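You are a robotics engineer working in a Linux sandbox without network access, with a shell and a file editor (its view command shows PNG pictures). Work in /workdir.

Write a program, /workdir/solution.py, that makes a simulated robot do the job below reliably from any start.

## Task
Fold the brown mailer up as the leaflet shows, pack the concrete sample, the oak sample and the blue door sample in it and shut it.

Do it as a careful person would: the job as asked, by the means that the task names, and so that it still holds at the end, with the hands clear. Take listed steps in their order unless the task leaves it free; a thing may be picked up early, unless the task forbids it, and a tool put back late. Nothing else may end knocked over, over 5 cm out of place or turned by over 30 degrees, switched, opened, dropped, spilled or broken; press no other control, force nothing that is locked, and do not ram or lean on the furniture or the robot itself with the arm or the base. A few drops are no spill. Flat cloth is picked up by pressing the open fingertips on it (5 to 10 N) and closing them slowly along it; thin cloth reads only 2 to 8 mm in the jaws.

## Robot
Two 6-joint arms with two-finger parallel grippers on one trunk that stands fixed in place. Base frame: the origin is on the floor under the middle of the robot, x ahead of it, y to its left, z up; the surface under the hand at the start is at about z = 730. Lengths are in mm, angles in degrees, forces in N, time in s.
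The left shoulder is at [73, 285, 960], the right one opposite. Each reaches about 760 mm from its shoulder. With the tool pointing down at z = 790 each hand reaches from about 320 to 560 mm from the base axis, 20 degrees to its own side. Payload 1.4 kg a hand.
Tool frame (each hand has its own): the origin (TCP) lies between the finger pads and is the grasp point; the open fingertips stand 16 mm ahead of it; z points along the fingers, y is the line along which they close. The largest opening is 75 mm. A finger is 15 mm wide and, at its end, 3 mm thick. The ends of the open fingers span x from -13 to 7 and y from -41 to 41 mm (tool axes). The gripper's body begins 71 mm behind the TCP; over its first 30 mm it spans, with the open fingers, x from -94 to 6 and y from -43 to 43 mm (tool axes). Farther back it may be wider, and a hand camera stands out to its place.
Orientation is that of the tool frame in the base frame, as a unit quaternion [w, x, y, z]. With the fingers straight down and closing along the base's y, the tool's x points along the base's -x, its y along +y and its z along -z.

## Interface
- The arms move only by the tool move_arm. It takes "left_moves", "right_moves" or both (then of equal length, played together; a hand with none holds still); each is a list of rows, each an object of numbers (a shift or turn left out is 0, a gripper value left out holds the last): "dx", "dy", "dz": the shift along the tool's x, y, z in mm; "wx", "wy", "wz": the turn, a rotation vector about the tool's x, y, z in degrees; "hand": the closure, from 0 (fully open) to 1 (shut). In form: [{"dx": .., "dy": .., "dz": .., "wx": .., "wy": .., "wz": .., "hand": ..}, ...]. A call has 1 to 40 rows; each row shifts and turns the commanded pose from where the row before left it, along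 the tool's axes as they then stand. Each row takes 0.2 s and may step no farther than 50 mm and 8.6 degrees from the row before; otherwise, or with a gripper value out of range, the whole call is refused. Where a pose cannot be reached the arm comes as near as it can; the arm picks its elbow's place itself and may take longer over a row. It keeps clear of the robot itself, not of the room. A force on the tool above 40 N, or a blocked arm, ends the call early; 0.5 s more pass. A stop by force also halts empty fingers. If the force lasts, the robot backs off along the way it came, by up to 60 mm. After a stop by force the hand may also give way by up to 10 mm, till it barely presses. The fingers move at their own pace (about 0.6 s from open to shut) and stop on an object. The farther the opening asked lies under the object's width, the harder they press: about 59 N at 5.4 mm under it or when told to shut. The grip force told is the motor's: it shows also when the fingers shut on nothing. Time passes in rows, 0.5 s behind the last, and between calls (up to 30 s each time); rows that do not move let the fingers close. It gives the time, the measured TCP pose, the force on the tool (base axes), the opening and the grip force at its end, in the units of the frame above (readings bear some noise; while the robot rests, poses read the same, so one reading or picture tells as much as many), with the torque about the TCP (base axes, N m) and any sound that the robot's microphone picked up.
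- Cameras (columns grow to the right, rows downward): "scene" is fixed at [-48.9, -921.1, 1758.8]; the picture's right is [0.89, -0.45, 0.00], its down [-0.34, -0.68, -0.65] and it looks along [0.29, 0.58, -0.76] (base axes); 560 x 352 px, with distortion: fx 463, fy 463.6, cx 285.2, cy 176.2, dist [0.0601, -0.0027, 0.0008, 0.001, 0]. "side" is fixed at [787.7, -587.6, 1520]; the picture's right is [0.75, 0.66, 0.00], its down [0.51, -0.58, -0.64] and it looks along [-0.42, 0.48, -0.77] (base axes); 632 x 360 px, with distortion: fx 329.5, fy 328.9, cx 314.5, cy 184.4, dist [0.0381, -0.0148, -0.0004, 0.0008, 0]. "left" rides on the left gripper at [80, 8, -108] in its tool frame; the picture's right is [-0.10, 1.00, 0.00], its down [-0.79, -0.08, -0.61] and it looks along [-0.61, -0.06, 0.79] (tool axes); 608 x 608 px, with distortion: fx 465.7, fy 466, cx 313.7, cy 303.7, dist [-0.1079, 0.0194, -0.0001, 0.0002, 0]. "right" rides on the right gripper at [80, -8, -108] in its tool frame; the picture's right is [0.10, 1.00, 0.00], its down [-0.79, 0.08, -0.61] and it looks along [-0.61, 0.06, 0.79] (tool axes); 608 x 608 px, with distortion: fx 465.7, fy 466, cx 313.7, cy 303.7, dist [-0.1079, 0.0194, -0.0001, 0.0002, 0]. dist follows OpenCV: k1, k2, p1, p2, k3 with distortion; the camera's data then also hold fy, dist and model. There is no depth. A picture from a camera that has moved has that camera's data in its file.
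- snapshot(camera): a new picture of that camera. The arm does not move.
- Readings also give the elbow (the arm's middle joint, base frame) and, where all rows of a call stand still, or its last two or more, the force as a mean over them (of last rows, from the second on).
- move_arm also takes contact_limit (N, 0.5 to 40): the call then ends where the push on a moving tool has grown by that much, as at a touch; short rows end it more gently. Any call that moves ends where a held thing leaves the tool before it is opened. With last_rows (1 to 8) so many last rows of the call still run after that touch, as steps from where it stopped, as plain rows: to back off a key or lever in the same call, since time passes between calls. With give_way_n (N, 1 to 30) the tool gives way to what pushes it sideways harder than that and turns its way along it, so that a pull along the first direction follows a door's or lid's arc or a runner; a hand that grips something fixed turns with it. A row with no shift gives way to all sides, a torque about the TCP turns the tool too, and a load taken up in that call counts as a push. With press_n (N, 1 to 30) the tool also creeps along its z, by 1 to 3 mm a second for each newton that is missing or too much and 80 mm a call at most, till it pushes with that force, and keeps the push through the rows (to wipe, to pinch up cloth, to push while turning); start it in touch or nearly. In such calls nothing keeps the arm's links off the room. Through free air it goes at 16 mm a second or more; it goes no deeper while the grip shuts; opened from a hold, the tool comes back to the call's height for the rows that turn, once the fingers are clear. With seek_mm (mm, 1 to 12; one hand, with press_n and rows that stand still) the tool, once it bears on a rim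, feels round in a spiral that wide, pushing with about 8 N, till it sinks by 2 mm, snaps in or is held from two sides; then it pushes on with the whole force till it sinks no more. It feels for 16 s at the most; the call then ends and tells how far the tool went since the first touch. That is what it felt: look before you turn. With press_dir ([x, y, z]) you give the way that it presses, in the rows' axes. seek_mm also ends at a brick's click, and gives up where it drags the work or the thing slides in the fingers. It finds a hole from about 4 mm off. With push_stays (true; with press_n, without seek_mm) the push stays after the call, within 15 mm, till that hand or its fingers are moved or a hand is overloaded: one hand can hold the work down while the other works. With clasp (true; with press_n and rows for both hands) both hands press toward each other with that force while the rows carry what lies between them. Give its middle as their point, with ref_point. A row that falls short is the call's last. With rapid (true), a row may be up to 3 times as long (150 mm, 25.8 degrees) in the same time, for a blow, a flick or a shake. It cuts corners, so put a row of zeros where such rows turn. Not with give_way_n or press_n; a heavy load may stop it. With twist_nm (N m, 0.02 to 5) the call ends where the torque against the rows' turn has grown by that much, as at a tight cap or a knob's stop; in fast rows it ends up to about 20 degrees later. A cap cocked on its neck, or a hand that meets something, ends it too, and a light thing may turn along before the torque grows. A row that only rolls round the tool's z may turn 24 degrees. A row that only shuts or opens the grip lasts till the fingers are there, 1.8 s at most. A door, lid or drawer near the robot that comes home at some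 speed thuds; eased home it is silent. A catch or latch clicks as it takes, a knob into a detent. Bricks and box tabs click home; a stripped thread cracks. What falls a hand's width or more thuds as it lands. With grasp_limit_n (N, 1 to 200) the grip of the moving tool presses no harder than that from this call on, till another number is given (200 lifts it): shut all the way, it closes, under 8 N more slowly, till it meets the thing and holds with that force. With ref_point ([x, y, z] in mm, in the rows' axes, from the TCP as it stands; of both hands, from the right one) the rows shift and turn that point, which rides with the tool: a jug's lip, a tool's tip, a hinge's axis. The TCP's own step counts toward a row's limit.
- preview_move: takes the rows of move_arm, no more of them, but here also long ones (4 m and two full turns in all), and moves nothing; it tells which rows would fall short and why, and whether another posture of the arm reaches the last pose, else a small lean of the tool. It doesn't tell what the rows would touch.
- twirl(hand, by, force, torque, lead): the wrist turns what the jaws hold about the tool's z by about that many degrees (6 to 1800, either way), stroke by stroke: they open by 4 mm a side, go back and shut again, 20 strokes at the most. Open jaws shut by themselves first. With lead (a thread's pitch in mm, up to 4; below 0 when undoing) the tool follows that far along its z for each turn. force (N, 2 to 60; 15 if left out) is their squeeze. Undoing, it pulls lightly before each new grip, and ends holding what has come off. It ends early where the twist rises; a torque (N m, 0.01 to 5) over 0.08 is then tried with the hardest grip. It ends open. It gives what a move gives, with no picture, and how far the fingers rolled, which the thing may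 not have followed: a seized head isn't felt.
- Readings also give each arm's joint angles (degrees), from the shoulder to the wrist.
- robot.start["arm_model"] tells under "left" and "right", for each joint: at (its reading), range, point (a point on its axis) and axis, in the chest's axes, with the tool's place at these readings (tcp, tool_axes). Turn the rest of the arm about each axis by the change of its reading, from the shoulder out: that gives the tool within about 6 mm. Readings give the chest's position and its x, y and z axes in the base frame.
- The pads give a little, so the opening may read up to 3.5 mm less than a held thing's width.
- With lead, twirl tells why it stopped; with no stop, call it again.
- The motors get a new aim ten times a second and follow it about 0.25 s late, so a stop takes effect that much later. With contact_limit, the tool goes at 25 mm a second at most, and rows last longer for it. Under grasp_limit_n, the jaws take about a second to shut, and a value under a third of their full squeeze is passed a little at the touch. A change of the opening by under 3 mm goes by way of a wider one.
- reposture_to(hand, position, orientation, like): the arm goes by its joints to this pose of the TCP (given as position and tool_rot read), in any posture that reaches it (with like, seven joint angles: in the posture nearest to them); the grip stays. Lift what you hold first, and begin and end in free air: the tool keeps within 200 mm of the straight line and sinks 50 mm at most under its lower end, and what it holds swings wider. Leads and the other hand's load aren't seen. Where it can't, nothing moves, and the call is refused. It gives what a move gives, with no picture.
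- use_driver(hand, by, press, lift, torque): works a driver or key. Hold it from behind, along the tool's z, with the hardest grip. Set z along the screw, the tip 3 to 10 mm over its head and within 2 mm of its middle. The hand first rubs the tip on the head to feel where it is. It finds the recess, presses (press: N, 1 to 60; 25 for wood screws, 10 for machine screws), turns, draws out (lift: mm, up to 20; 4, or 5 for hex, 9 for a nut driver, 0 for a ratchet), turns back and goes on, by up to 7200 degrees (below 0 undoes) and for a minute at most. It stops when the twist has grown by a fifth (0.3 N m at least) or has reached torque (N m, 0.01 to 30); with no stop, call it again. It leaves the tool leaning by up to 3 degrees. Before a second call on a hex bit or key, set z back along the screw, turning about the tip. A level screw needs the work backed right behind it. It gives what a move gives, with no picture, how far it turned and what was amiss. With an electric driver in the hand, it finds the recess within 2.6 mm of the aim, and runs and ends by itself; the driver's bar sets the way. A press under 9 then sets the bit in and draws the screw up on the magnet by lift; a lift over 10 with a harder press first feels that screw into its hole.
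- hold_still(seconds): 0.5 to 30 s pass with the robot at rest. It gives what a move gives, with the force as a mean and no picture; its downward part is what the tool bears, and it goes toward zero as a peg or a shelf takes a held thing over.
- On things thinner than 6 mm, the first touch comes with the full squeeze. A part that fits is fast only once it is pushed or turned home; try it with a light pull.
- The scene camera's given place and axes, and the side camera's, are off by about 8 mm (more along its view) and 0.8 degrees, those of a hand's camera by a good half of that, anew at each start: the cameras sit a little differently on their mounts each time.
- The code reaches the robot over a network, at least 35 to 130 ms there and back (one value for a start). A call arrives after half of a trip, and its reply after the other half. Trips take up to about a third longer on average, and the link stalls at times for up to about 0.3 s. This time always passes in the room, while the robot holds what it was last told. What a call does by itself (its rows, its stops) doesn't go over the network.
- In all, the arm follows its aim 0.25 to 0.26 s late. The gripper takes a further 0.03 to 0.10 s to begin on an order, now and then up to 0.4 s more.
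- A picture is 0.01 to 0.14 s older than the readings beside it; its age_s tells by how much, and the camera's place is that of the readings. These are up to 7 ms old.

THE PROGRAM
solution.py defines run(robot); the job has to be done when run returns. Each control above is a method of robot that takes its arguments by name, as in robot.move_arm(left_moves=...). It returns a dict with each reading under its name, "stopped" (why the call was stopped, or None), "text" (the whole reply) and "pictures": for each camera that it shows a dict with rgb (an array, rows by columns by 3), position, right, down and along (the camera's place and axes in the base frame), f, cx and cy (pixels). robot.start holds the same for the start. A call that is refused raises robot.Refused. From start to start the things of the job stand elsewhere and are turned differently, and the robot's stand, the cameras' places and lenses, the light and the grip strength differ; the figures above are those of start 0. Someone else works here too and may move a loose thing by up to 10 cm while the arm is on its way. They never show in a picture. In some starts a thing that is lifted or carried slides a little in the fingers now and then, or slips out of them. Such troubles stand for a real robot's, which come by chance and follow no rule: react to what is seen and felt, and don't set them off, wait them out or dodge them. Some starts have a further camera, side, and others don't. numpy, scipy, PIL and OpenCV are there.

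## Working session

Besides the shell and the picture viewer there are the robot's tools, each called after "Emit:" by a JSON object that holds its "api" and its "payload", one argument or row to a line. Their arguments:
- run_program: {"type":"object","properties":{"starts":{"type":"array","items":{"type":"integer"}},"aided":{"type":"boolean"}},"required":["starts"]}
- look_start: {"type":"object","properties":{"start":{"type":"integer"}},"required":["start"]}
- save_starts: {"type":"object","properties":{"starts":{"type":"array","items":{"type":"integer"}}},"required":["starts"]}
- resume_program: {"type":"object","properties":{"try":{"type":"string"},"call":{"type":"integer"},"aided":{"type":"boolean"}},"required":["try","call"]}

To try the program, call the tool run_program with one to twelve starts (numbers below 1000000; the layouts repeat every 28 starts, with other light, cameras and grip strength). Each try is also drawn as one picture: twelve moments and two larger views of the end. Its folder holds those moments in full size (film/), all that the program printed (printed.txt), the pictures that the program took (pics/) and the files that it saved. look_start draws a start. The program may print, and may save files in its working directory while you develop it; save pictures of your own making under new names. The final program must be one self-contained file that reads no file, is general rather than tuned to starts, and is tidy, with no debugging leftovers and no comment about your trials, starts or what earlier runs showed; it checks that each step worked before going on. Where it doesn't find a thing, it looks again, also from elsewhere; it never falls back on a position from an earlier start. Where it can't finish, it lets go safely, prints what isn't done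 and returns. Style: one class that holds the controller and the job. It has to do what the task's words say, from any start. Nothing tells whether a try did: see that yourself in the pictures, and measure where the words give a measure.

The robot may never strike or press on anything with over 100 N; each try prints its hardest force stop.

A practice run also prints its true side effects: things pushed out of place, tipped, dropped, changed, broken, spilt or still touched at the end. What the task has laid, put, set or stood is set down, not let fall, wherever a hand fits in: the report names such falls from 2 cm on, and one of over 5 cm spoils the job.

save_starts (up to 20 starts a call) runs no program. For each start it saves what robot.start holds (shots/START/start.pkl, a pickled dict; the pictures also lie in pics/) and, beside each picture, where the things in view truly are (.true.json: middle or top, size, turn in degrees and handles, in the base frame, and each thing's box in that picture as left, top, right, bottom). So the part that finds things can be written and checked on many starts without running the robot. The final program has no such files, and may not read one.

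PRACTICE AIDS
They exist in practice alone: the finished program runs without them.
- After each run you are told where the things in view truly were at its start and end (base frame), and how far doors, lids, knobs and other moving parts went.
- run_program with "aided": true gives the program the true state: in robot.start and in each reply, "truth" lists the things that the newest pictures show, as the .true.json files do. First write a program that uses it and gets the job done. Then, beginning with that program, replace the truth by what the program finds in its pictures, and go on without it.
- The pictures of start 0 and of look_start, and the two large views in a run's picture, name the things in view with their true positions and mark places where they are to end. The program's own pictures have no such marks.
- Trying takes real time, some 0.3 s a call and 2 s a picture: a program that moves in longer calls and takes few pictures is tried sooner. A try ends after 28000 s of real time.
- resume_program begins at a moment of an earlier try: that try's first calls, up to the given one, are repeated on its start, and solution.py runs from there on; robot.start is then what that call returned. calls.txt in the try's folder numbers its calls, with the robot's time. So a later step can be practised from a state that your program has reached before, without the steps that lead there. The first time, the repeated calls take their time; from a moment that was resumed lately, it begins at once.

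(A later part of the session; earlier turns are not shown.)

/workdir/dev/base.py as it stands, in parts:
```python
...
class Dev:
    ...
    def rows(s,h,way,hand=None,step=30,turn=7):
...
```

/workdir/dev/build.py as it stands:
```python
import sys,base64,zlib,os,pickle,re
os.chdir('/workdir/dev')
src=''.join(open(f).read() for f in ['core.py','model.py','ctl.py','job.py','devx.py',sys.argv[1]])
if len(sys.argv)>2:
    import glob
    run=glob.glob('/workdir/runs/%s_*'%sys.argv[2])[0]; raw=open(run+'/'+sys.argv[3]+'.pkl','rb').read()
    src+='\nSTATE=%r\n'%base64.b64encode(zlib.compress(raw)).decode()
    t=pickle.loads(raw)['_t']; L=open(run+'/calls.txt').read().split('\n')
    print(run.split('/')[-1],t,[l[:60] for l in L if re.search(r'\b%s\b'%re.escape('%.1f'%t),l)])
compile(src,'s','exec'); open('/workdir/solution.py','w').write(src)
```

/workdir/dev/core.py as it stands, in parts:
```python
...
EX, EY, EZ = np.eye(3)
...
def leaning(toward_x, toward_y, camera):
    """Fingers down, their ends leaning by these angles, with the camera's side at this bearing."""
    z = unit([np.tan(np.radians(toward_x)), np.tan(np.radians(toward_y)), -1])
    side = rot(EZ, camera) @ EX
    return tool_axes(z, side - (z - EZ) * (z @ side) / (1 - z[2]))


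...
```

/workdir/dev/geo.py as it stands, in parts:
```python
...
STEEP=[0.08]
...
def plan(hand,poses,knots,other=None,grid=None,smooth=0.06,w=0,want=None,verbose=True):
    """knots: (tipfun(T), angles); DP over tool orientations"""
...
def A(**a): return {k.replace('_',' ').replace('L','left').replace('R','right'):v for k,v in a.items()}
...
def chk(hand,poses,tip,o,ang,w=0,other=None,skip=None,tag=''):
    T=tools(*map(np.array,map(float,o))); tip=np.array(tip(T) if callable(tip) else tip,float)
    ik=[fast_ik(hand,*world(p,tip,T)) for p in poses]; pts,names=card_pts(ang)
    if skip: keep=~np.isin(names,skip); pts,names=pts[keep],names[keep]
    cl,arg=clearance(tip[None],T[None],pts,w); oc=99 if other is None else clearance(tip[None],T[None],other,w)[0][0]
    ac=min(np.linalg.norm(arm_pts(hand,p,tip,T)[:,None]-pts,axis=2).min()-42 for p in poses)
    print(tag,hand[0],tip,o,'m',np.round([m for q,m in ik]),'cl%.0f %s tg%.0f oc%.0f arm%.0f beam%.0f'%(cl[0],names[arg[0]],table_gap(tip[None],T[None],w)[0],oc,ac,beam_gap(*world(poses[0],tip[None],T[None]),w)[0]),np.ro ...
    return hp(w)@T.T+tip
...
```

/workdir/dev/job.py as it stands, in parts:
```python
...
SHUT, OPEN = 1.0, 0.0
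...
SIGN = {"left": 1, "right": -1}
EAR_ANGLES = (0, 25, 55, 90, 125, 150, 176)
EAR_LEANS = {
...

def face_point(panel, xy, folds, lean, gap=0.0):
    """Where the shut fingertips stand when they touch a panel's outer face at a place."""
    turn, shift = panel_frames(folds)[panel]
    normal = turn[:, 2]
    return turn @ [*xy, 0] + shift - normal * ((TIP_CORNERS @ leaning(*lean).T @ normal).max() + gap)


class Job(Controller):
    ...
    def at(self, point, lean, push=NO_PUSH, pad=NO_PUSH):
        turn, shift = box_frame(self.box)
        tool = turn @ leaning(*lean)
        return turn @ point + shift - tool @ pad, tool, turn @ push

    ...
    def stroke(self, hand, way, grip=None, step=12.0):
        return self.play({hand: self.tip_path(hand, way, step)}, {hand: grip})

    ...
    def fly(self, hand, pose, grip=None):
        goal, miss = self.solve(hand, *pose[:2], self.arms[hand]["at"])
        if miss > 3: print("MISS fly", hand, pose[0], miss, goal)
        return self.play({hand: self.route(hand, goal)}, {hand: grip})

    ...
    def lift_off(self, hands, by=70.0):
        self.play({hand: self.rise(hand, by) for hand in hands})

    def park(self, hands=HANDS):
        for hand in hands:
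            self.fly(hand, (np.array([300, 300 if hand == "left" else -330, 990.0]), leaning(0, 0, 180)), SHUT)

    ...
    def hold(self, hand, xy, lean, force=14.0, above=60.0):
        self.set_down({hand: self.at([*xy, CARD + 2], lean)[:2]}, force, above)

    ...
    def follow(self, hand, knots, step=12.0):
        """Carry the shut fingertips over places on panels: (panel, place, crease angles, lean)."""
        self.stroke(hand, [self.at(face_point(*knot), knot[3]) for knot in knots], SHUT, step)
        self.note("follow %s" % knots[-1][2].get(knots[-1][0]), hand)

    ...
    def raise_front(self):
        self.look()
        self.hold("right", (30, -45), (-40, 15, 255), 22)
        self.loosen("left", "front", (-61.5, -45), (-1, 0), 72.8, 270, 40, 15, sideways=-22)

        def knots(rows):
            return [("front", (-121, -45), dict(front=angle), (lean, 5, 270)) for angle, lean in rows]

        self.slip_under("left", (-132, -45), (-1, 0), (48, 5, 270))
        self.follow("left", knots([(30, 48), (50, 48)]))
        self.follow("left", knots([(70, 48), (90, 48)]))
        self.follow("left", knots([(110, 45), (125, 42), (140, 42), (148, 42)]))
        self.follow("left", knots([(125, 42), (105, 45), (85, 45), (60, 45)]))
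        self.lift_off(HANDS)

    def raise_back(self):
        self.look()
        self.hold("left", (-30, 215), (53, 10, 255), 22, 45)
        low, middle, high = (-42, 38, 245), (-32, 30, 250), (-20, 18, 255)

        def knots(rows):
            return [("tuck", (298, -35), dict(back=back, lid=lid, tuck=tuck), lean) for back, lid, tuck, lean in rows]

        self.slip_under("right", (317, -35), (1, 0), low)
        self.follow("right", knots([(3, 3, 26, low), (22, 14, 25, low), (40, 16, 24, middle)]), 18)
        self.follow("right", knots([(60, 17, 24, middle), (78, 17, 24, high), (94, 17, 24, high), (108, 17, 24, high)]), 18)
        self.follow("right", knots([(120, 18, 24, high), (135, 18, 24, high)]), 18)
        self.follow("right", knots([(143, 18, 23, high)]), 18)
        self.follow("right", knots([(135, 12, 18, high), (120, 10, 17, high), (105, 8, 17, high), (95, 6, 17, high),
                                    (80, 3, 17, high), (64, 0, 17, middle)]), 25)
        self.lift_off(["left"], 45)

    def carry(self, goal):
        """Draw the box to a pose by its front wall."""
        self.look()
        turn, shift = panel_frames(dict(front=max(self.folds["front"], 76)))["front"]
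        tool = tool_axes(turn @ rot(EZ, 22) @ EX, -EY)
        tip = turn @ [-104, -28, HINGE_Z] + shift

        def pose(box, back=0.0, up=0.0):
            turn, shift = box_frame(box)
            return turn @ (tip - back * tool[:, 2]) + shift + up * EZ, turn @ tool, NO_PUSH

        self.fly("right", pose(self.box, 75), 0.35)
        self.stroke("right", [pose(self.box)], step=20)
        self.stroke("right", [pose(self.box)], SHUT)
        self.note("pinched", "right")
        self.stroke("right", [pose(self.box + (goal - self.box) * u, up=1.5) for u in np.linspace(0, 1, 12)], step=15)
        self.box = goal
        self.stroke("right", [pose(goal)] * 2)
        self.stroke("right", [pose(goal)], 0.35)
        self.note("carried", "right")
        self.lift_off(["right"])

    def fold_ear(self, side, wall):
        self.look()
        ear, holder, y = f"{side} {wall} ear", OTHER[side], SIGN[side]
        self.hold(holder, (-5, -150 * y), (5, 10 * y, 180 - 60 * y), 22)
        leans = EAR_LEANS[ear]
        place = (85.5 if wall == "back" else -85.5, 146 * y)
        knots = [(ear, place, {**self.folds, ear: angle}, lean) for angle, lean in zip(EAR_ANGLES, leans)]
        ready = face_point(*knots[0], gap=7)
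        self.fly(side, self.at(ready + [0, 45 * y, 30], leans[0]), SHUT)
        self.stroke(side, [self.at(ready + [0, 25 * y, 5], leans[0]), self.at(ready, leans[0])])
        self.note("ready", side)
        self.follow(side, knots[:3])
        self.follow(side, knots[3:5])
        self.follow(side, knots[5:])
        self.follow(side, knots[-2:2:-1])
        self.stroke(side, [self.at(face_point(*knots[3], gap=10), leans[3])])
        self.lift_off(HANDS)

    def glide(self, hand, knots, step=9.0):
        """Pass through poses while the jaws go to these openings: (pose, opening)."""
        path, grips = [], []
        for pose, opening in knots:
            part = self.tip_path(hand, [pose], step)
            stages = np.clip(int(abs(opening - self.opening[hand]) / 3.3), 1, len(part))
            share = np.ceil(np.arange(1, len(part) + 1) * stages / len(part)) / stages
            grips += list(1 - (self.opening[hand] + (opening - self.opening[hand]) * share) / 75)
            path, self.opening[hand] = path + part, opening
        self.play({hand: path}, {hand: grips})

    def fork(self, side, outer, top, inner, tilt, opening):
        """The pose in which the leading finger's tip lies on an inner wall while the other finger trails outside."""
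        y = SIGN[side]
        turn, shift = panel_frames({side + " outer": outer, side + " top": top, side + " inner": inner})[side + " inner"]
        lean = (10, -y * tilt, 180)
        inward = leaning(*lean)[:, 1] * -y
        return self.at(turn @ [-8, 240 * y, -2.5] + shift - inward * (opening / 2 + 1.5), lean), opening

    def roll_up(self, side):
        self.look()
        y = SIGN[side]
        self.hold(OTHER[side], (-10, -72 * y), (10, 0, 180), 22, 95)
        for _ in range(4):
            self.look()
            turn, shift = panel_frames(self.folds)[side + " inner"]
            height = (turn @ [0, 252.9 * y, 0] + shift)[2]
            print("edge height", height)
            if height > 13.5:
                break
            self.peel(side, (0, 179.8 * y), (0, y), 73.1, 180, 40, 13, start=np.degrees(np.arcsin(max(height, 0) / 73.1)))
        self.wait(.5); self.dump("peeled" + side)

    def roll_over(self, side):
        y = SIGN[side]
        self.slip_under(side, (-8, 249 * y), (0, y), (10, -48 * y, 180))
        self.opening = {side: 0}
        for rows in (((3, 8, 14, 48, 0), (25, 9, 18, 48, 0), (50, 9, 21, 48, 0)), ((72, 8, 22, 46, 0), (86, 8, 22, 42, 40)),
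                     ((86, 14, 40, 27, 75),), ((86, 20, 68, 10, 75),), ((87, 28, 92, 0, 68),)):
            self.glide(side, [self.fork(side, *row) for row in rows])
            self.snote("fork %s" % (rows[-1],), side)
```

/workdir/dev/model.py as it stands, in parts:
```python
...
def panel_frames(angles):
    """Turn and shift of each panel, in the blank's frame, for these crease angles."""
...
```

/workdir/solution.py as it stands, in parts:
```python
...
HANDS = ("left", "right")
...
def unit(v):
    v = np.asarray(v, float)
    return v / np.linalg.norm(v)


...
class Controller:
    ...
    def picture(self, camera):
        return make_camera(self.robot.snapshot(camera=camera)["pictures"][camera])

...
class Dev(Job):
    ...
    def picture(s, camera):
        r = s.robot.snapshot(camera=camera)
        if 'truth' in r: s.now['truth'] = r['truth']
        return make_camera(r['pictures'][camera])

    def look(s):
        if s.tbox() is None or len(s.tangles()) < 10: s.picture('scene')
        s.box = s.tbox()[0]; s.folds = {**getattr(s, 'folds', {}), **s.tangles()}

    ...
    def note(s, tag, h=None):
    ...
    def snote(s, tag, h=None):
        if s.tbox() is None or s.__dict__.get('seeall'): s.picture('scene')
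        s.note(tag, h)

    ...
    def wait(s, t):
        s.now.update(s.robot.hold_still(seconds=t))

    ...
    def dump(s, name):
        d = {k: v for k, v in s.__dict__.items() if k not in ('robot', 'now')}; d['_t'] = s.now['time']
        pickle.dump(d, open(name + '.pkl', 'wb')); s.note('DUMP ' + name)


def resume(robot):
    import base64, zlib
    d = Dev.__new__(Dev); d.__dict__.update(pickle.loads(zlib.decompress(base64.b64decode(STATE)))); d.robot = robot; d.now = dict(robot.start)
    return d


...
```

```bash
cd /workdir/dev; python - <<'EOF'
s=open('job.py').read()
a=s.index('EAR_ANGLES = '); b=s.index('def face_point')
s=s[:a]+'''# An ear's sweep: its angle, the angle that its wall gives way to, and the hand's lean for each ear.
EAR_SWEEP = ((0, 78), (25, 82), (55, 84), (75, 83), (95, 81), (125, 76), (148, 73), (166, 72))
EAR_LEANS = {
    "right back ear": [(-24, 40, 165), (0, 42, 150), (16, 40, 135), (24, 34, 120), (32, 32, 120), (40, 32, 120),
                       (46, 30, 120), (48, 28, 120)],
    "left back ear": [(-24, -48, 165), (0, -50, 180), (24, -56, 180), (44, -55, 180), (48, -42, 165), (42, -34, 140),
                      (40, -36, 120), (34, -32, 108)],
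    "right front ear": [(24, 24, 105), (20, 20, 105), (14, 16, 105), (10, 16, 105), (8, 16, 105), (4, 16, 105),
                        (2, 16, 105), (0, 16, 105)],
}
EAR_LEANS["left front ear"] = [(x, -y, 360 - camera) for x, y, camera in EAR_LEANS["right front ear"]]
SETTLE = 5.0


'''+s[b:]
s=s.replace('''        self.follow("left", knots([(110, 45), (125, 42), (140, 42), (148, 42)]))
''','''        self.follow("left", knots([(110, 45), (125, 42), (140, 42), (148, 42)]))
        self.stroke("left", [self.at(face_point(*knots([(148, 42)])[0]), (42, 5, 270), 10 * unit([1, 0, -1.4]))])
        self.wait(SETTLE); self.snote("pressed", "left")
''')
s=s.replace('''        self.follow("right", knots([(143, 18, 23, high)]), 18)
''','''        self.follow("right", knots([(143, 18, 23, high)]), 18)
        self.wait(SETTLE); self.snote("pressed", "right")
''')
s=s.replace('max(self.folds["front"], 76)','87')
a=s.index('        knots = [(ear, place'); b=s.index('    def glide')
s=s[:a]+'''        sweep = [(min(self.folds[ear], 0), self.folds[wall]), *EAR_SWEEP[1:]]
        knots = [(ear, place, {ear: angle, wall: given}, lean) for (angle, given), lean in zip(sweep, leans)]
        ready = face_point(*knots[0], gap=9)
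        self.fly(side, self.at(ready + [0, 45 * y, 30], leans[0]), SHUT)
        self.stroke(side, [self.at(ready + [0, 25 * y, 5], leans[0]), self.at(ready, leans[0])])
        self.note("ready", side)
        self.follow(side, knots[:3])
        self.follow(side, knots[3:5])
        self.follow(side, knots[5:])
        self.wait(SETTLE)
        self.follow(side, knots[-2:3:-1])
        self.stroke(side, [self.at(face_point(*knots[4], gap=12), leans[4])])
        self.lift_off(HANDS)

'''+s[b:]
open('job.py','w').write(s)
EOF
cat > x.py <<'EOF'


def run(robot):
    d = resume(robot); d.seeall = False; d.look()
    d.hold('right', (30, -45), (-40, 15, 255), 14)
    lean = (42, 5, 270); Y = -45
    K = lambda a: ('front', (-121, Y), dict(front=a), lean)
    d.fly('left', d.at(face_point(*K(70), gap=25), lean), SHUT)
    d.follow('left', [K(70), K(90), K(110), K(125), K(140), K(148)])
    d.stroke("left", [d.at(face_point(*K(148)), lean, 10 * unit([1, 0, -1.4]))]); d.wait(5); d.snote('pressed', 'left')
    d.follow('left', [K(125), K(105), K(85), K(70)]); d.lift_off(HANDS); d.seeall = True
    d.look(); d.park(['left']); d.snote('front')
    d.carry(np.array([420, -65, -70.])); d.snote('p1b')
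    d.raise_back(); d.look(); d.park(); d.picture('scene'); d.wait(.5); d.dump('walls')
    d.carry(np.array([440, -100, -29.])); d.picture('scene'); d.wait(.5); d.dump('r')
    d.fold_ear('right', 'back'); d.snote('done'); d.fold_ear('left', 'front'); d.look(); d.park(['left']); d.picture('scene'); d.wait(.5); d.dump('two')
    d.carry(np.array([440, -100, 27.])); d.picture('scene'); d.wait(.5); d.dump('l')
    d.fold_ear('right', 'front'); d.snote('done'); d.fold_ear('left', 'back'); d.look(); d.park(); d.picture('scene'); d.wait(.5); d.dump('ears')
    d.carry(np.array([415, -90, 0.])); d.picture('scene'); d.wait(.5); d.dump('mid')
EOF
python build.py x.py 030 front; tail -12 ../runs/031*/solution.py | cut -c1-200 | head -9
```

```text
030_start17 281.6 ['144 281.6 s hold_still']
    import base64, zlib
    d = Dev.__new__(Dev); d.__dict__.update(pickle.loads(zlib.decompress(base64.b64decode(STATE)))); d.robot = robot; d.now = dict(robot.start)
    return d


def run(robot):
    d = resume(robot); d.table_edge = 220; d.look(); d.park(['left'])
    d.carry(np.array([420, -65, -70.])); d.picture('scene'); d.wait(.5); d.dump('p1b')
    d.raise_back(); d.look(); d.park(); d.picture('scene'); d.wait(.5); d.dump('walls')
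```

Emit:
{"api": "resume_program", "payload": {
  "try": "030_start17",
  "call": 144,
  "aided": true
}}

```text
start 17: the program ran to its end; ended at 532 s after 119 calls; force stops 0; side effects: none; picture: runs/039_start17/film.png
truly, at the start (base frame, mm): brown mailer middle [497.0, -192.0, 731.0], turned 170.0 degrees; concrete sample middle [383.0, 34.0, 738.0], turned -111.0 degrees; brown mailer inside top [496.0, -196.0, 733.0], turned 170.0 degrees; oak sample middle [540.0, 173.0, 738.0], turned -31.0 degrees; blue door sample middle [514.0, 70.0, 738.0], turned 167.0 degrees; soap pump middle [390.0, 425.0, 778.0], turned -90.0 degrees; swivel spout middle [509.0, 387.0, 842.0], turned 50.0 degrees; soap pump flange middle [320.0, 425.0, 760.0], turned -90.0 degrees; spout bush middle [300.0, 325.0, 747.0], turned -90.0 degrees; spout trim ring middle [370.0, 325.0, 736.0], turned -90.0 degrees; soap nozzle middle [461.0, 311.0, 742.0], turned 80.0 degrees; brown mailer right inner wall middle [281.0, -154.0, 731.0], turned to 0.0 degrees (shut 90.0, open 0.0); brown mailer right wall top middle [320.0, -161.0, 731.0], turned to 0.0 degrees (shut 90.0, open 0.0); brown mailer right outer wall middle [359.0, -168.0, 731.0], turned to 0.0 degrees (shut 90.0, open 0.0); brown mailer right front ear middle [388.0, -75.0, 731.0], turned to -0.0 degrees (shut 90.0, open 0.0); brown mailer right back ear middle [355.0, -265.0, 731.0], turned to 0.0 degrees (shut 90.0, open 0.0)
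truly, at the end (base frame, mm): brown mailer middle [413.0, -88.0, 731.0], turned -89.0 degrees; concrete sample middle [370.0, 195.0, 738.0], turned -96.0 degrees; brown mailer inside top [417.0, -88.0, 733.0], turned -89.0 degrees; oak sample middle [554.0, 219.0, 738.0], turned -45.0 degrees; blue door sample middle [463.0, 212.0, 738.0], turned 145.0 degrees; brown mailer right front ear middle [377.0, -185.0, 769.0], turned to 97.3 degrees (shut 90.0, open 0.0); brown mailer front wall middle [348.0, -89.0, 768.0], turned to 85.6 degrees (shut 90.0, open 0.0); brown mailer right back ear middle [462.0, -186.0, 774.0], turned to 94.1 degrees (shut 90.0, open 0.0); brown mailer right outer wall middle [414.0, -228.0, 732.0], turned to 0.1 degrees (shut 90.0, open 0.0); brown mailer right lid wing middle [514.0, -207.0, 858.0], turned to 0.2 degrees (shut 90.0, open 0.0); brown mailer back wall middle [487.0, -87.0, 766.0], turned to 68.9 degrees (shut 90.0, open 0.0); brown mailer lid middle [513.0, -87.0, 858.0], turned to 9.2 degrees (shut 90.0, open 0.0); brown mailer left front ear middle [374.0, 18.0, 769.0], turned to 75.6 degrees (shut 90.0, open 0.0); brown mailer right inner wall middle [415.0, -307.0, 732.0], turned to -0.0 degrees (shut 90.0, open 0.0); brown mailer tuck flap middle [522.0, -87.0, 950.0], turned to 17.0 degrees (shut 90.0, open 0.0); brown mailer left back ear middle [460.0, 9.0, 774.0], turned to 97.0 degrees (shut 90.0, open 0.0)
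truly, parts that move: brown mailer right inner wall turns from 90 (shut) to 0 (open) degrees: 0 at the start, 0 to 0 on the way, -0 at the end; brown mailer right wall top turns from 90 (shut) to 0 (open) degrees: 0 at the start, -0.1 to 1 on the way, 0.9 at the end; brown mailer right outer wall turns from 90 (shut) to 0 (open) degrees: 0 at the start, -0.1 to 0.2 on the way, 0.1 at the end; brown mailer right front ear turns from 90 (shut) to 0 (open) degrees: -0 at the start, -23 to 166.2 on the way, 97.3 at the end; brown mailer right back ear turns from 90 (shut) to 0 (open) degrees: 0 at the start, -1.2 to 161.1 on the way, 94.1 at the end; brown mailer back wall turns from 90 (shut) to 0 (open) degrees: -0 at the start, -0 to 79.6 on the way, 68.9 at the end; brown mailer front wall turns from 90 (shut) to 0 (open) degrees: 70.4 at the start, 70.1 to 145 on the way, 85.6 at the end; brown mailer right lid wing turns from 90 (shut) to 0 (open) degrees: 0.5 at the start, 0.2 to 0.5 on the way, 0.2 at the end
w 95 t402 r(22 -105 34) e(2 -1 2) F(0 0 -2) Rbe=95 lid=0 front=0 Rfe=-9 
done t406 Rfe=-9 Lfe=-9 Rbe=94 
ready t414 l(-86 146 22) e(2 4 -1) F(2 1 -1) front=85 
follow 55 t416 l(-33 137 26) e(-3 4 -3) F(-6 0 1) Lfe=43 front=89 
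follow 95 t417 l(-18 110 30) e(1 6 -3) F(-5 0 0) Lfe=85 front=87 
follow 166 t419 l(-47 62 27) e(5 6 -2) F(4 1 -0) Lfe=160 front=76 back=66 
follow 95 t427 l(-17 108 30) e(2 4 -3) F(-4 -0 0) Lfe=94 back=0 
route left 0 0
DUMP two t435 Rfe=-9 Rbe=94 front=76 back=66 lid=10 tuck=17 
pinched t443 r(-63 -30 47) e(1 -2 3) F(-2 -1 1) box(-0 -1 0) tilt0 front=87 lid=9 tuck=0 Lfe=94 
carried t448 r(-66 -30 45) e(-2 -2 1) F(1 -0 -0) front=85 
DUMP l t451 front=85 Rfe=-9 Rbe=94 back=66 Lfe=94 lid=9 tuck=17 
MISS fly left [360.6  38.7 793.9] 7.94170311962033 [ 34.5  24.8 118.4  25.   87.5 116.5]
route left 0 0
MISS left [365.  37. 769.] 4.1 [ 35.  29. 119.  20.  88. 116.]
MISS left [368.  33. 745.] 8.2 [ 35.  34. 118.  16.  88. 116.]
MISS left [370.  33. 740.] 4.1 [ 35.  35. 118.  15.  88. 116.]
MISS left [370.  32. 735.] 8.3 [ 35.  36. 118.  15.  88. 116.]
MISS left [370.  32. 735.] 8.3 [ 35.  36. 118.  15.  88. 116.]
MISS left [370.  32. 735.] 8.3 [ 35.  36. 118.  15.  88. 116.]
MISS left [370.  32. 735.] 8.3 [ 35.  36. 118.  15.  88. 116.]
MISS left [370.  32. 735.] 8.3 [ 35.  36. 118.  15.  88. 116.]
MISS left [370.  32. 735.] 8.3 [ 35.  36. 118.  15.  88. 116.]
MISS left [370.  32. 735.] 8.3 [ 35.  36. 118.  15.  88. 116.]
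route right 0 0
ready t466 r(-89 -145 25) e(-1 -2 1) F(1 -2 -3) back=0 lid=0 tuck=0 
follow 55 t468 r(-36 -137 29) e(-5 -4 0) F(-4 1 -0) Rfe=38 front=91 
follow 95 t469 r(-21 -110 33) e(-2 -6 0) F(-2 -1 -0) Rfe=87 front=88 back=66 
follow 166 t471 r(-51 -60 30) e(2 -3 1) F(3 -2 -1) Rfe=166 front=75 
follow 95 t479 r(-21 -107 34) e(-1 -3 2) F(-2 1 1) Rfe=98 
done t483 box(0 -1 1) tilt0 Rfe=97 Lfe=94 Rbe=94 
ready t491 l(91 146 17) e(2 0 1) F(-0 1 0)  
follow 55 t494 l(38 132 27) e(8 0 -2) F(2 0 -2) Lbe=48 
follow 95 t496 l(24 103 28) e(5 3 -4) F(0 1 -0) Lbe=89 
follow 166 t498 l(57 57 26) e(2 1 -2) F(-1 3 1) Lbe=165 back=68 lid=9 
follow 95 t506 l(25 96 34) e(6 -4 1) F(1 -1 1) Lbe=98 Lfe=71 lid=0 
route left 0 0
DUMP ears t518 Rfe=97 front=70 
pinched t524 r(-62 -32 46) e(1 -4 2) F(2 -1 3) box(1 0 0) tilt0 front=87 Rbe=94 back=68 Lfe=76 Lbe=97 lid=9 
carried t529 r(-63 -31 46) e(1 -3 2) F(0 0 1) box(-2 2 1) tilt0 front=86 back=69 
DUMP mid t532 box(-2 2 1) tilt0 Rfe=97 front=86 Rbe=94 back=69 lid=9 Lfe=76 tuck=17 Lbe=97
```

```bash
cd /workdir; cat runs/039*/printed.txt | cut -c1-170
```

```text
follow 148 t288 l(-21 -43 37) e(-9 2 2) F(-4 -2 6) front=137 Rfe=-5 Lfe=-5 
pressed t295 l(-16 -43 32) e(-4 2 -3) F(-7 1 9) front=145 Rfe=-23 Lfe=-23 
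follow 70 t297 l(-88 -42 55) e(-3 3 -1) F(0 -3 1) front=85 Rfe=-9 Lfe=-9 
route left 0 0
front t303 front=85 Rfe=-9 tuck=17 
pinched t308 r(-61 -28 46) e(3 0 2) F(1 -1 3) box(2 -0 0) tilt0 front=87 tuck=0 Lfe=-9 
carried t313 r(-61 -29 47) e(3 -1 3) F(-1 1 0) box(5 -1 -1) tilt0 front=85 
p1b t315 box(5 -1 -1) tilt0 front=85 Rfe=-9 Lfe=-9 
route left 2 0
under t329 r(311 -36 4) e(6 -1 -1) F(7 1 0) Rfe=0 tuck=17 
follow 24 t332 r(203 -34 189) e(6 1 -1) F(3 1 -0) tuck=24 lid=13 back=40 
follow 24 t336 r(-63 -36 198) e(3 -1 3) F(1 1 2) tuck=21 lid=9 back=0 Rfe=-9 
follow 24 t338 r(-137 -36 116) e(3 -1 3) F(0 -0 2) lid=16 Lbe=-2 
follow 23 t339 r(-152 -36 88) e(2 -1 3) F(2 -2 3) tuck=26 lid=23 Lbe=-4 
pressed t345 r(-152 -36 89) e(2 -1 4) F(1 -1 2) Lbe=-5 
follow 17 t349 r(162 -35 219) e(3 -0 2) F(0 0 1) tuck=17 lid=10 Lbe=0 Rfe=0 back=80 
route left 6 3
DUMP walls t359 tuck=17 lid=10 back=80 
route right 0 0
pinched t366 r(-61 -30 46) e(3 -2 2) F(1 -2 1) tuck=0 back=78 front=87 Rfe=-9 Lfe=-9 
carried t371 r(-62 -30 45) e(1 -2 1) F(0 0 0) front=85 back=75 
DUMP r t374 front=85 Rfe=-9 lid=10 back=75 tuck=17 Lfe=-9 
route left 0 0
route right 0 0
ready t389 r(86 -147 21) e(1 -2 1) F(-1 -0 0) front=0 Rfe=0 lid=0 tuck=0 
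follow 55 t391 r(36 -137 29) e(5 -4 -0) F(3 -1 -3) back=0 Rbe=48 Rfe=-9 
follow 95 t392 r(21 -108 33) e(1 -5 0) F(0 -2 2) Rbe=88 back=78 
follow 166 t394 r(56 -59 29) e(0 -3 0) F(-1 -2 1) Rbe=160 Rfe=0 back=66 lid=10 front=85 
follow 95 t402 r(22 -105 34) e(2 -1 2) F(0 0 -2) Rbe=95 lid=0 front=0 Rfe=-9 
done t406 Rfe=-9 Lfe=-9 Rbe=94 
ready t414 l(-86 146 22) e(2 4 -1) F(2 1 -1) front=85 
follow 55 t416 l(-33 137 26) e(-3 4 -3) F(-6 0 1) Lfe=43 front=89 
follow 95 t417 l(-18 110 30) e(1 6 -3) F(-5 0 0) Lfe=85 front=87 
follow 166 t419 l(-47 62 27) e(5 6 -2) F(4 1 -0) Lfe=160 front=76 back=66 
follow 95 t427 l(-17 108 30) e(2 4 -3) F(-4 -0 0) Lfe=94 back=0 
route left 0 0
DUMP two t435 Rfe=-9 Rbe=94 front=76 back=66 lid=10 tuck=17 
pinched t443 r(-63 -30 47) e(1 -2 3) F(-2 -1 1) box(-0 -1 0) tilt0 front=87 lid=9 tuck=0 Lfe=94 
carried t448 r(-66 -30 45) e(-2 -2 1) F(1 -0 -0) front=85 
DUMP l t451 front=85 Rfe=-9 Rbe=94 back=66 Lfe=94 lid=9 tuck=17 
MISS fly left [360.6  38.7 793.9] 7.94170311962033 [ 34.5  24.8 118.4  25.   87.5 116.5]
route left 0 0
MISS left [365.  37. 769.] 4.1 [ 35.  29. 119.  20.  88. 116.]
MISS left [368.  33. 745.] 8.2 [ 35.  34. 118.  16.  88. 116.]
MISS left [370.  33. 740.] 4.1 [ 35.  35. 118.  15.  88. 116.]
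MISS left [370.  32. 735.] 8.3 [ 35.  36. 118.  15.  88. 116.]
MISS left [370.  32. 735.] 8.3 [ 35.  36. 118.  15.  88. 116.]
MISS left [370.  32. 735.] 8.3 [ 35.  36. 118.  15.  88. 116.]
MISS left [370.  32. 735.] 8.3 [ 35.  36. 118.  15.  88. 116.]
MISS left [370.  32. 735.] 8.3 [ 35.  36. 118.  15.  88. 116.]
MISS left [370.  32. 735.] 8.3 [ 35.  36. 118.  15.  88. 116.]
MISS left [370.  32. 735.] 8.3 [ 35.  36. 118.  15.  88. 116.]
route right 0 0
ready t466 r(-89 -145 25) e(-1 -2 1) F(1 -2 -3) back=0 lid=0 tuck=0 
follow 55 t468 r(-36 -137 29) e(-5 -4 0) F(-4 1 -0) Rfe=38 front=91 
follow 95 t469 r(-21 -110 33) e(-2 -6 0) F(-2 -1 -0) Rfe=87 front=88 back=66 
follow 166 t471 r(-51 -60 30) e(2 -3 1) F(3 -2 -1) Rfe=166 front=75 
follow 95 t479 r(-21 -107 34) e(-1 -3 2) F(-2 1 1) Rfe=98 
done t483 box(0 -1 1) tilt0 Rfe=97 Lfe=94 Rbe=94 
ready t491 l(91 146 17) e(2 0 1) F(-0 1 0)  
follow 55 t494 l(38 132 27) e(8 0 -2) F(2 0 -2) Lbe=48 
follow 95 t496 l(24 103 28) e(5 3 -4) F(0 1 -0) Lbe=89 
follow 166 t498 l(57 57 26) e(2 1 -2) F(-1 3 1) Lbe=165 back=68 lid=9 
follow 95 t506 l(25 96 34) e(6 -4 1) F(1 -1 1) Lbe=98 Lfe=71 lid=0 
route left 0 0
DUMP ears t518 Rfe=97 front=70 
pinched t524 r(-62 -32 46) e(1 -4 2) F(2 -1 3) box(1 0 0) tilt0 front=87 Rbe=94 back=68 Lfe=76 Lbe=97 lid=9 
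carried t529 r(-63 -31 46) e(1 -3 2) F(0 0 1) box(-2 2 1) tilt0 front=86 back=69 
DUMP mid t532 box(-2 2 1) tilt0 Rfe=97 front=86 Rbe=94 back=69 lid=9 Lfe=76 tuck=17 Lbe=97 
```

```bash
cd /workdir/dev; cat > c.py <<'EOF'
from geo import *
B=A(back=68,lid=9,tuck=17,front=85,L_front_ear=92,R_front_ear=92,L_back_ear=92,R_back_ear=92)
P=[(405,-90,0),(425,-90,0)]
for hand,y in (('right',-1),('left',1)):
  for pan,xy in (('back',(110,82*y)),(hand+' wing',(170,118*y))):
    print(hand,pan)
    plan(hand,P,[K(pan,xy,**{**B,'back':b}) for b in (64,80,95)],smooth=0.3,grid=(np.arange(-56,57,8),np.arange(-56,57,8),np.arange(0,360,15)))
R=[(430,-100,-32),(455,-100,-26)]; L=[(430,-100,30),(455,-100,24)]
from numpy import array
for hand,s,P in (('right',-1,R),('left',1,L)):
  for (e,w),o in zip(((-10,85),(55,88),(95,86),(125,80),(166,75)),((24,24,105),(14,16,105),(8,16,105),(4,16,105),(0,16,105))):
    o=o if s<0 else (o[0],-o[1],360-o[2])
    k=K(hand+' front ear',(-85.5,146*s),**{**B,'front':w,hand+' front ear':e}); chk(hand,P,k[0],o,k[1])
EOF
python c.py
```

```text
right back
knot 0 no pose -19.066910222797304
right right wing
knot 0 no pose -20.92302914235904
left back
knot 0 no pose -14.872412831637849
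left left wing
knot 0 no pose -2.9655435634077776
 r [ -80.1 -143.8   24. ] (24, 24, 105) m [-12.   5.] cl2 right front ear tg35 oc99 arm117 beam-6 [ 25.  18. 177. -46.  84. 130.]
 r [ -28.8 -132.3   26.7] (14, 16, 105) m [-1. 10.] cl4 right front ear tg47 oc99 arm117 beam63 [ 12.  13. 157. -10.  92. 119.]
 r [ -16.8 -104.    28.7] (8, 16, 105) m [-2.  8.] cl4 right front ear tg49 oc99 arm106 beam95 [ 12.  18. 146.  -0.  96. 120.]
 r [-23.9 -80.3  32.5] (4, 16, 105) m [-5.  5.] cl3 right front ear tg53 oc99 arm98 beam106 [ 15.  20. 140.   5.  98. 123.]
 r [-51.1 -56.9  29.1] (0, 16, 105) m [-10.  -0.] cl3 right front ear tg50 oc99 arm94 beam99 [ 20.  22. 138.   7. 100. 128.]
 l [-80.1 143.8  24. ] (24, -24, 255) m [-45. -30.] cl2 left front ear tg36 oc99 arm117 beam-2 [ -63.   28.  141.  -12.  113. -163.]
 l [-28.8 132.3  26.7] (14, -16, 255) m [-34. -21.] cl4 left front ear tg47 oc99 arm117 beam68 [ -49.   28.  130.    4.  100. -152.]
 l [-16.8 104.   28.7] (8, -16, 255) m [-31. -20.] cl3 left front ear tg50 oc99 arm106 beam100 [ -45.   32.  120.   10.   93. -149.]
 l [-23.9  80.3  32.5] (4, -16, 255) m [-32. -21.] cl4 left front ear tg53 oc99 arm98 beam111 [ -45.   35.  113.   15.   90. -150.]
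 l [-51.1  56.9  29.1] (0, -16, 255) m [-36. -25.] cl3 left front ear tg50 oc99 arm94 beam104 [ -48.   39.  107.   18.   87. -154.]
```

```bash
cd /workdir/dev; cat > c.py <<'EOF'
from geo import *
B=A(back=68,lid=9,tuck=17,front=85,L_front_ear=92,R_front_ear=92,L_back_ear=92,R_back_ear=92)
P=[(405,-90,0),(425,-90,0)]
STEEP[0]=-0.3
for hand,y in (('right',-1),('left',1)):
  for pan,xy in ((hand+' wing',(195,135*y)),):
    print(hand,pan)
    plan(hand,P,[K(pan,xy,**{**B,'back':b},skip=[pan]) for b in (62,80,95)],smooth=0.3,grid=(np.arange(-16,25,8),np.arange(-72,73,8),np.arange(0,360,15)))
for hand,y in (('right',-1),('left',1)):
  for b in (62,80,95):
    R,t=panel_frames({**B,'back':b})[hand+' wing']
    chk(hand,P,R@[200,138*y,-8]+t,(10,-60*y,180),{**B,'back':b})
EOF
python c.py
```

```text
right right wing
0 [ 122.7 -135.   120.7] (0, 24, 75) m18 cl20 tuck tg135 oc99 [ -5.  48.  70.  64. 114. 100.]
1 [  83.2 -135.   133.7] (0, 24, 75) m18 cl33 lid tg148 oc99 [ -5.  38.  84.  60. 114.  99.]
2 [  48.  -135.   134.8] (0, 24, 75) m19 cl33 lid tg149 oc99 [ -6.  31.  96.  56. 114.  99.]
cost 1.7
left left wing
0 [121.2 135.  121.2] (0, -24, 255) m12 cl30 tuck tg135 oc99 [-17.  56.  55.  61.  67. -93.]
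1 [ 80.8 135.  133.8] (0, -24, 255) m23 cl23 tuck tg148 oc99 [-18.  45.  73.  54.  67. -95.]
2 [ 45.2 135.  134.1] (0, -24, 255) m22 cl33 tuck tg148 oc99 [-19.  37.  87.  48.  67. -96.]
cost 2.3
 r [ 126.  -138.   124.8] (10, 60, 180) m [12. -2.] cl-4 right wing tg115 oc99 arm118 beam248 [-10.  69.  43.  76. 150. -14.]
 r [  84.8 -138.   138.7] (10, 60, 180) m [20. 16.] cl-1 right wing tg129 oc99 arm121 beam210 [-11.  55.  66.  68. 150. -16.]
 r [  48.5 -138.   140.1] (10, 60, 180) m [26. 23.] cl2 right wing tg131 oc99 arm124 beam175 [-12.  47.  81.  62. 150. -18.]
 l [126.  138.  124.8] (10, -60, 180) m [32. 30.] cl-4 left wing tg114 oc99 arm118 beam248 [-11.  56.  69.  29.  34. -25.]
 l [ 84.8 138.  138.7] (10, -60, 180) m [32. 32.] cl-1 left wing tg128 oc99 arm121 beam210 [-11.  46.  85.  22.  34. -26.]
 l [ 48.5 138.  140.1] (10, -60, 180) m [33. 32.] cl2 left wing tg129 oc99 arm124 beam175 [-12.  38.  98.  15.  35. -28.]
```

```bash
cd /workdir/dev; python - <<'EOF'
s=open('job.py').read()
a=s.index('    def fork(self'); b=s.index('    def roll_up')
s=s[:a]+'''    def fork(self, side, outer, top, inner, tilt, opening):
        """The pose in which the leading finger's tip lies on an inner wall while the other finger trails outside."""
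        y = SIGN[side]
        turn, shift = panel_frames({side + " outer": outer, side + " top": top, side + " inner": inner})[side + " inner"]
        lean = (10, -y * tilt, 180)
        inward = leaning(*lean)[:, 1] * -y
        touch = turn @ [-8, 240 * y, -2.0] + shift
        if tilt < 5:
            opening = min(opening, 108 - touch[1] * y)
        return self.at(touch - inward * (opening / 2 + 1.0), lean), opening

    def straighten_back(self):
        """Tip the back wall upright, by a wing."""
        self.look()
        lean = (5, -55, 180)

        def behind(angle, out=0.0):
            turn, shift = panel_frames({**self.folds, "back": angle})["left wing"]
            return self.at(turn @ [200, 136 + out, -8] + shift + out * EZ / 2, lean)

        start = self.folds["back"] - 6
        self.fly("left", behind(start, 45), SHUT)
        self.stroke("left", [behind(start), behind(85), behind(100)])
        self.snote("nudge", "left")
        self.stroke("left", [behind(85), behind(72), behind(72, 45)])

'''+s[b:]
a=s.index('        for rows in (((3, 8')
s=s[:a]+'''        for rows in (((3, 8, 14, 48, 0), (25, 9, 18, 48, 0), (50, 9, 21, 48, 0)), ((72, 8, 22, 46, 0), (88, 8, 22, 42, 40)),
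                     ((90, 14, 30, 30, 75),), ((91, 26, 44, 14, 75),), ((91, 38, 60, 2, 75),), ((91, 48, 76, 0, 75),),
                     ((91, 58, 92, 0, 75),), ((90, 70, 100, 0, 75),)):
            self.glide(side, [self.fork(side, *row) for row in rows])
            self.snote("fork %s" % (rows[-1],), side)
'''
open('job.py','w').write(s)
EOF
cat > x.py <<'EOF'


def run(robot):
    d = resume(robot); d.seeall = True
    d.straighten_back(); d.look(); d.snote('nudged')
    d.roll_up('right'); d.roll_over('right'); d.wait(.5); d.dump('forked')
    d.stroke('right', [d.at([-8, -100, 20], (10, 0, 180))] * 3, SHUT); d.wait(3); d.snote('shut', 'right'); print(d.now['right_grip_width'])
    d.picture('right'); d.picture('left')
    d.stroke('right', [d.at([-8, -100, 20], (10, 0, 180))] * 3, 0.5); d.wait(1); d.snote('open', 'right')
    d.lift_off(['right'], 90); d.snote('off', 'right'); d.picture('right')
EOF
python build.py x.py 039 mid
```

```text
039_start17 532.2 ['263 532.2 s hold_still']
```

Emit:
{"api": "resume_program", "payload": {
  "try": "039_start17",
  "call": 263,
  "aided": true
}}

```text
start 17: the program crashed; ended at 617 s after 57 calls; force stops 0; side effects: sample mailer is still touched; sample mailer right inner is still touched; picture: runs/040_start17/film.png
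truly, at the start (base frame, mm): brown mailer middle [497.0, -192.0, 731.0], turned 170.0 degrees; concrete sample middle [383.0, 34.0, 738.0], turned -111.0 degrees; brown mailer inside top [496.0, -196.0, 733.0], turned 170.0 degrees; oak sample middle [540.0, 173.0, 738.0], turned -31.0 degrees; blue door sample middle [514.0, 70.0, 738.0], turned 167.0 degrees; soap pump middle [390.0, 425.0, 778.0], turned -90.0 degrees; swivel spout middle [509.0, 387.0, 842.0], turned 50.0 degrees; soap pump flange middle [320.0, 425.0, 760.0], turned -90.0 degrees; spout bush middle [300.0, 325.0, 747.0], turned -90.0 degrees; spout trim ring middle [370.0, 325.0, 736.0], turned -90.0 degrees; soap nozzle middle [461.0, 311.0, 742.0], turned 80.0 degrees; brown mailer right inner wall middle [281.0, -154.0, 731.0], turned to 0.0 degrees (shut 90.0, open 0.0); brown mailer right wall top middle [320.0, -161.0, 731.0], turned to 0.0 degrees (shut 90.0, open 0.0); brown mailer right outer wall middle [359.0, -168.0, 731.0], turned to 0.0 degrees (shut 90.0, open 0.0); brown mailer right front ear middle [388.0, -75.0, 731.0], turned to -0.0 degrees (shut 90.0, open 0.0); brown mailer right back ear middle [355.0, -265.0, 731.0], turned to 0.0 degrees (shut 90.0, open 0.0)
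truly, at the end (base frame, mm): brown mailer middle [404.0, -83.0, 731.0], turned -78.0 degrees; concrete sample middle [367.0, 201.0, 738.0], turned -89.0 degrees; oak sample middle [554.0, 219.0, 738.0], turned -45.0 degrees; blue door sample middle [462.0, 210.0, 738.0], turned 143.0 degrees; brown mailer right inner wall middle [417.0, -142.0, 813.0], turned to 31.8 degrees (shut 90.0, open 0.0); brown mailer right wall top middle [425.0, -180.0, 807.0], turned to 50.3 degrees (shut 90.0, open 0.0); brown mailer left front ear middle [345.0, 14.0, 769.0], turned to 75.9 degrees (shut 90.0, open 0.0); brown mailer right outer wall middle [426.0, -183.0, 768.0], turned to 90.8 degrees (shut 90.0, open 0.0); brown mailer right front ear middle [388.0, -185.0, 769.0], turned to 96.6 degrees (shut 90.0, open 0.0); brown mailer left outer wall middle [375.0, 54.0, 732.0], turned to 0.0 degrees (shut 90.0, open 0.0); brown mailer left back ear middle [437.0, 24.0, 776.0], turned to 96.3 degrees (shut 90.0, open 0.0); brown mailer right back ear middle [479.0, -165.0, 776.0], turned to 97.1 degrees (shut 90.0, open 0.0); brown mailer front wall middle [341.0, -96.0, 768.0], turned to 84.9 degrees (shut 90.0, open 0.0); brown mailer left wall top middle [366.0, 93.0, 732.0], turned to 0.3 degrees (shut 90.0, open 0.0); brown mailer back wall middle [482.0, -66.0, 763.0], turned to 60.3 degrees (shut 90.0, open 0.0); brown mailer right lid wing middle [544.0, -174.0, 852.0], turned to 1.4 degrees (shut 90.0, open 0.0)
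truly, parts that move: brown mailer right inner wall turns from 90 (shut) to 0 (open) degrees: 0 at the start, 0 to 32.4 on the way, 31.8 at the end; brown mailer right wall top turns from 90 (shut) to 0 (open) degrees: 0 at the start, 0 to 50.3 on the way, 50.3 at the end; brown mailer right outer wall turns from 90 (shut) to 0 (open) degrees: 0 at the start, -0.1 to 90.8 on the way, 90.8 at the end; brown mailer right front ear turns from 90 (shut) to 0 (open) degrees: -0 at the start, -22.9 to 165.7 on the way, 96.6 at the end; brown mailer right back ear turns from 90 (shut) to 0 (open) degrees: 0 at the start, -1.3 to 159.3 on the way, 97.1 at the end; brown mailer back wall turns from 90 (shut) to 0 (open) degrees: -0 at the start, -0 to 84.5 on the way, 60.3 at the end; brown mailer front wall turns from 90 (shut) to 0 (open) degrees: 70.4 at the start, 70.1 to 145 on the way, 84.9 at the end; brown mailer right lid wing turns from 90 (shut) to 0 (open) degrees: 0.5 at the start, 0.2 to 1.4 on the way, 1.4 at the end
85 Rbe=93 lid=9 back=80 tuck=17 Lfe=76 Lbe=97 
route left 82 3
edge height 1.2033655573629725
route right 0 0
in t561 r(1 -211 4) e(-1 4 1) F(-3 -12 4) Rfe=96 lid=0 back=75 tuck=0 
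arc t564 r(19 -196 24) e(17 7 -6) F(1 -14 2) box(4 8 4) tilt0 Lbe=96 back=72 Ri=18 
off t567 r(2 -233 64) e(-0 -2 -1) F(-0 2 -1) box(4 8 3) tilt0 Ri=4 
edge height 6.945446245031615
in t571 r(1 -211 4) e(-1 4 1) F(-3 -13 2)  
arc t574 r(10 -200 25) e(8 5 -3) F(-1 -12 7) box(2 3 2) tilt0 Ri=22 back=63 
off t578 r(3 -232 61) e(1 -1 -0) F(-3 1 -0) box(2 3 2) tilt0 Ri=7 back=64 
edge height 10.711768990993349
in t582 r(1 -210 5) e(-1 4 -0) F(-2 -14 2) Ri=8 
arc t585 r(4 -201 25) e(2 4 -3) F(-3 -12 7) Ri=26 back=60 
off t589 r(1 -234 60) e(-1 -2 -1) F(1 -0 -1) Ri=9 back=61 
edge height 12.21865275728278
in t593 r(1 -210 7) e(-1 5 1) F(-2 -13 3)  
arc t596 r(3 -201 25) e(1 3 -2) F(-2 -12 6) Ri=26 back=60 
off t599 r(1 -234 62) e(-1 -2 0) F(-2 1 -0) Ri=10 
DUMP peeledright t600 Lfe=76 Ri=10 Lbe=96 front=85 back=60 Rfe=96 Rbe=93 
MISS fly right [ 454.2 -357.6  777.6] 3.364872059659174 [-22.4  71.9  47.9  86.5  47.6 -41.1]
under t606 r(-8 -244 3) e(-0 -7 -0) F(2 -6 2) Ri=11 Rbe=0 
fork (50, 9, 21, 48, 0) t610 r(-10 -175 115) e(-2 -7 -2) F(2 -2 -1) Ri=19 Ro=47 Rbe=93 
fork (88, 8, 22, 42, 40) t612 r(-8 -101 120) e(-1 -4 1) F(3 -2 0) Ri=16 Ro=89 
fork (90, 14, 30, 30, 75) t614 r(-7 -101 108) e(-0 -3 3) F(2 -1 1) Ri=24 Ro=91 
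fork (91, 26, 44, 14, 75) t615 r(-7 -87 95) e(-0 -4 2) F(2 -1 1) Ri=31 Rbe=94 
SHORT ['right hand out of reach, approached as far as the arm can: row 3 (row 3: the arm would meet the other arm; short by 6.0 mm and 4.0 degrees)']
Traceback (most recent call last):
  File "solution.py", line 990, in run
    d.roll_up('right'); d.roll_over('right'); d.wait(.5); d.dump('forked')
                        ~~~~~~~~~~~^^^^^^^^^
  File "solution.py", line 888, in roll_over
    self.glide(side, [self.fork(side, *row) for row in rows])
    ~~~~~~~~~~^^^^^^^^^^^^^^^^^^^^^^^^^^^^^^^^^^^^^^^^^^^^^^^
  File "solution.py", line 839, in glide
    self.play({hand: path}, {hand: grips})
    ~~~~~~~~~^^^^^^^^^^^^^^^^^^^^^^^^^^^^^
  File "solution.py", line 426, in play
    raise Setback(reply["stopped"] or "a pose was out of reach")
<run_path>.Setback: a pose was out of reach
```

```bash
cd /workdir; head -c 1500 runs/040*/printed.txt | cut -c1-170; ls runs/040*/pics | tail -12
```

```text
route left 0 0
nudge t539 l(40 137 136) e(4 1 -2) F(3 0 -0) box(-14 -5 7) tilt0 front=85 Rbe=93 back=84 Lw=2 tuck=17 
nudged t543 Rfe=97 front=85 Rbe=93 lid=9 back=80 tuck=17 Lfe=76 Lbe=97 
route left 82 3
edge height 1.2033655573629725
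route right 0 0
in t561 r(1 -211 4) e(-1 4 1) F(-3 -12 4) Rfe=96 lid=0 back=75 tuck=0 
arc t564 r(19 -196 24) e(17 7 -6) F(1 -14 2) box(4 8 4) tilt0 Lbe=96 back=72 Ri=18 
off t567 r(2 -233 64) e(-0 -2 -1) F(-0 2 -1) box(4 8 3) tilt0 Ri=4 
edge height 6.945446245031615
in t571 r(1 -211 4) e(-1 4 1) F(-3 -13 2)  
arc t574 r(10 -200 25) e(8 5 -3) F(-1 -12 7) box(2 3 2) tilt0 Ri=22 back=63 
off t578 r(3 -232 61) e(1 -1 -0) F(-3 1 -0) box(2 3 2) tilt0 Ri=7 back=64 
edge height 10.711768990993349
in t582 r(1 -210 5) e(-1 4 -0) F(-2 -14 2) Ri=8 
arc t585 r(4 -201 25) e(2 4 -3) F(-3 -12 7) Ri=26 back=60 
off t589 r(1 -234 60) e(-1 -2 -1) F(1 -0 -1) Ri=9 back=61 
edge height 12.21865275728278
in t593 r(1 -210 7) e(-1 5 1) F(-2 -13 3)  
arc t596 r(3 -201 25) e(1 3 -2) F(-2 -12 6) Ri=26 back=60 
off t599 r(1 -234 62) e(-1 -2 0) F(-2 1 -0) Ri=10 
DUMP peeledright t600 Lfe=76 Ri=10 Lbe=96 front=85 back=60 Rfe=96 Rbe=93 
MISS fly right [ 454.2 -357.6  777.6] 3.364872059659174 [-22.4  71.9  47.9  86.5  47.6 -41.1]
under t606 r(-8 -244 3) e(-0 -7 -0) F(2 -6 2) Ri=11 Rbe=0 
fork (50, 9, 21, 48, 0) t610 r(-10 -175 115) e(-2 -7 -2) F(2 -2 -1) Ri=19 Ro=47 Rbe=93 
fork (88, 8, 22, 42, 40) t612 r(-8 -101 120) e(-1 -4 1) F(3 -2 0) Ri=16 Ro=89 
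fork (90, 14, 30, 30, 
355_scene.json
355_scene.png
358_scene.json
358_scene.png
364_scene.json
364_scene.png
366_scene.json
366_scene.png
368_scene.json
368_scene.png
370_scene.json
370_scene.png
```

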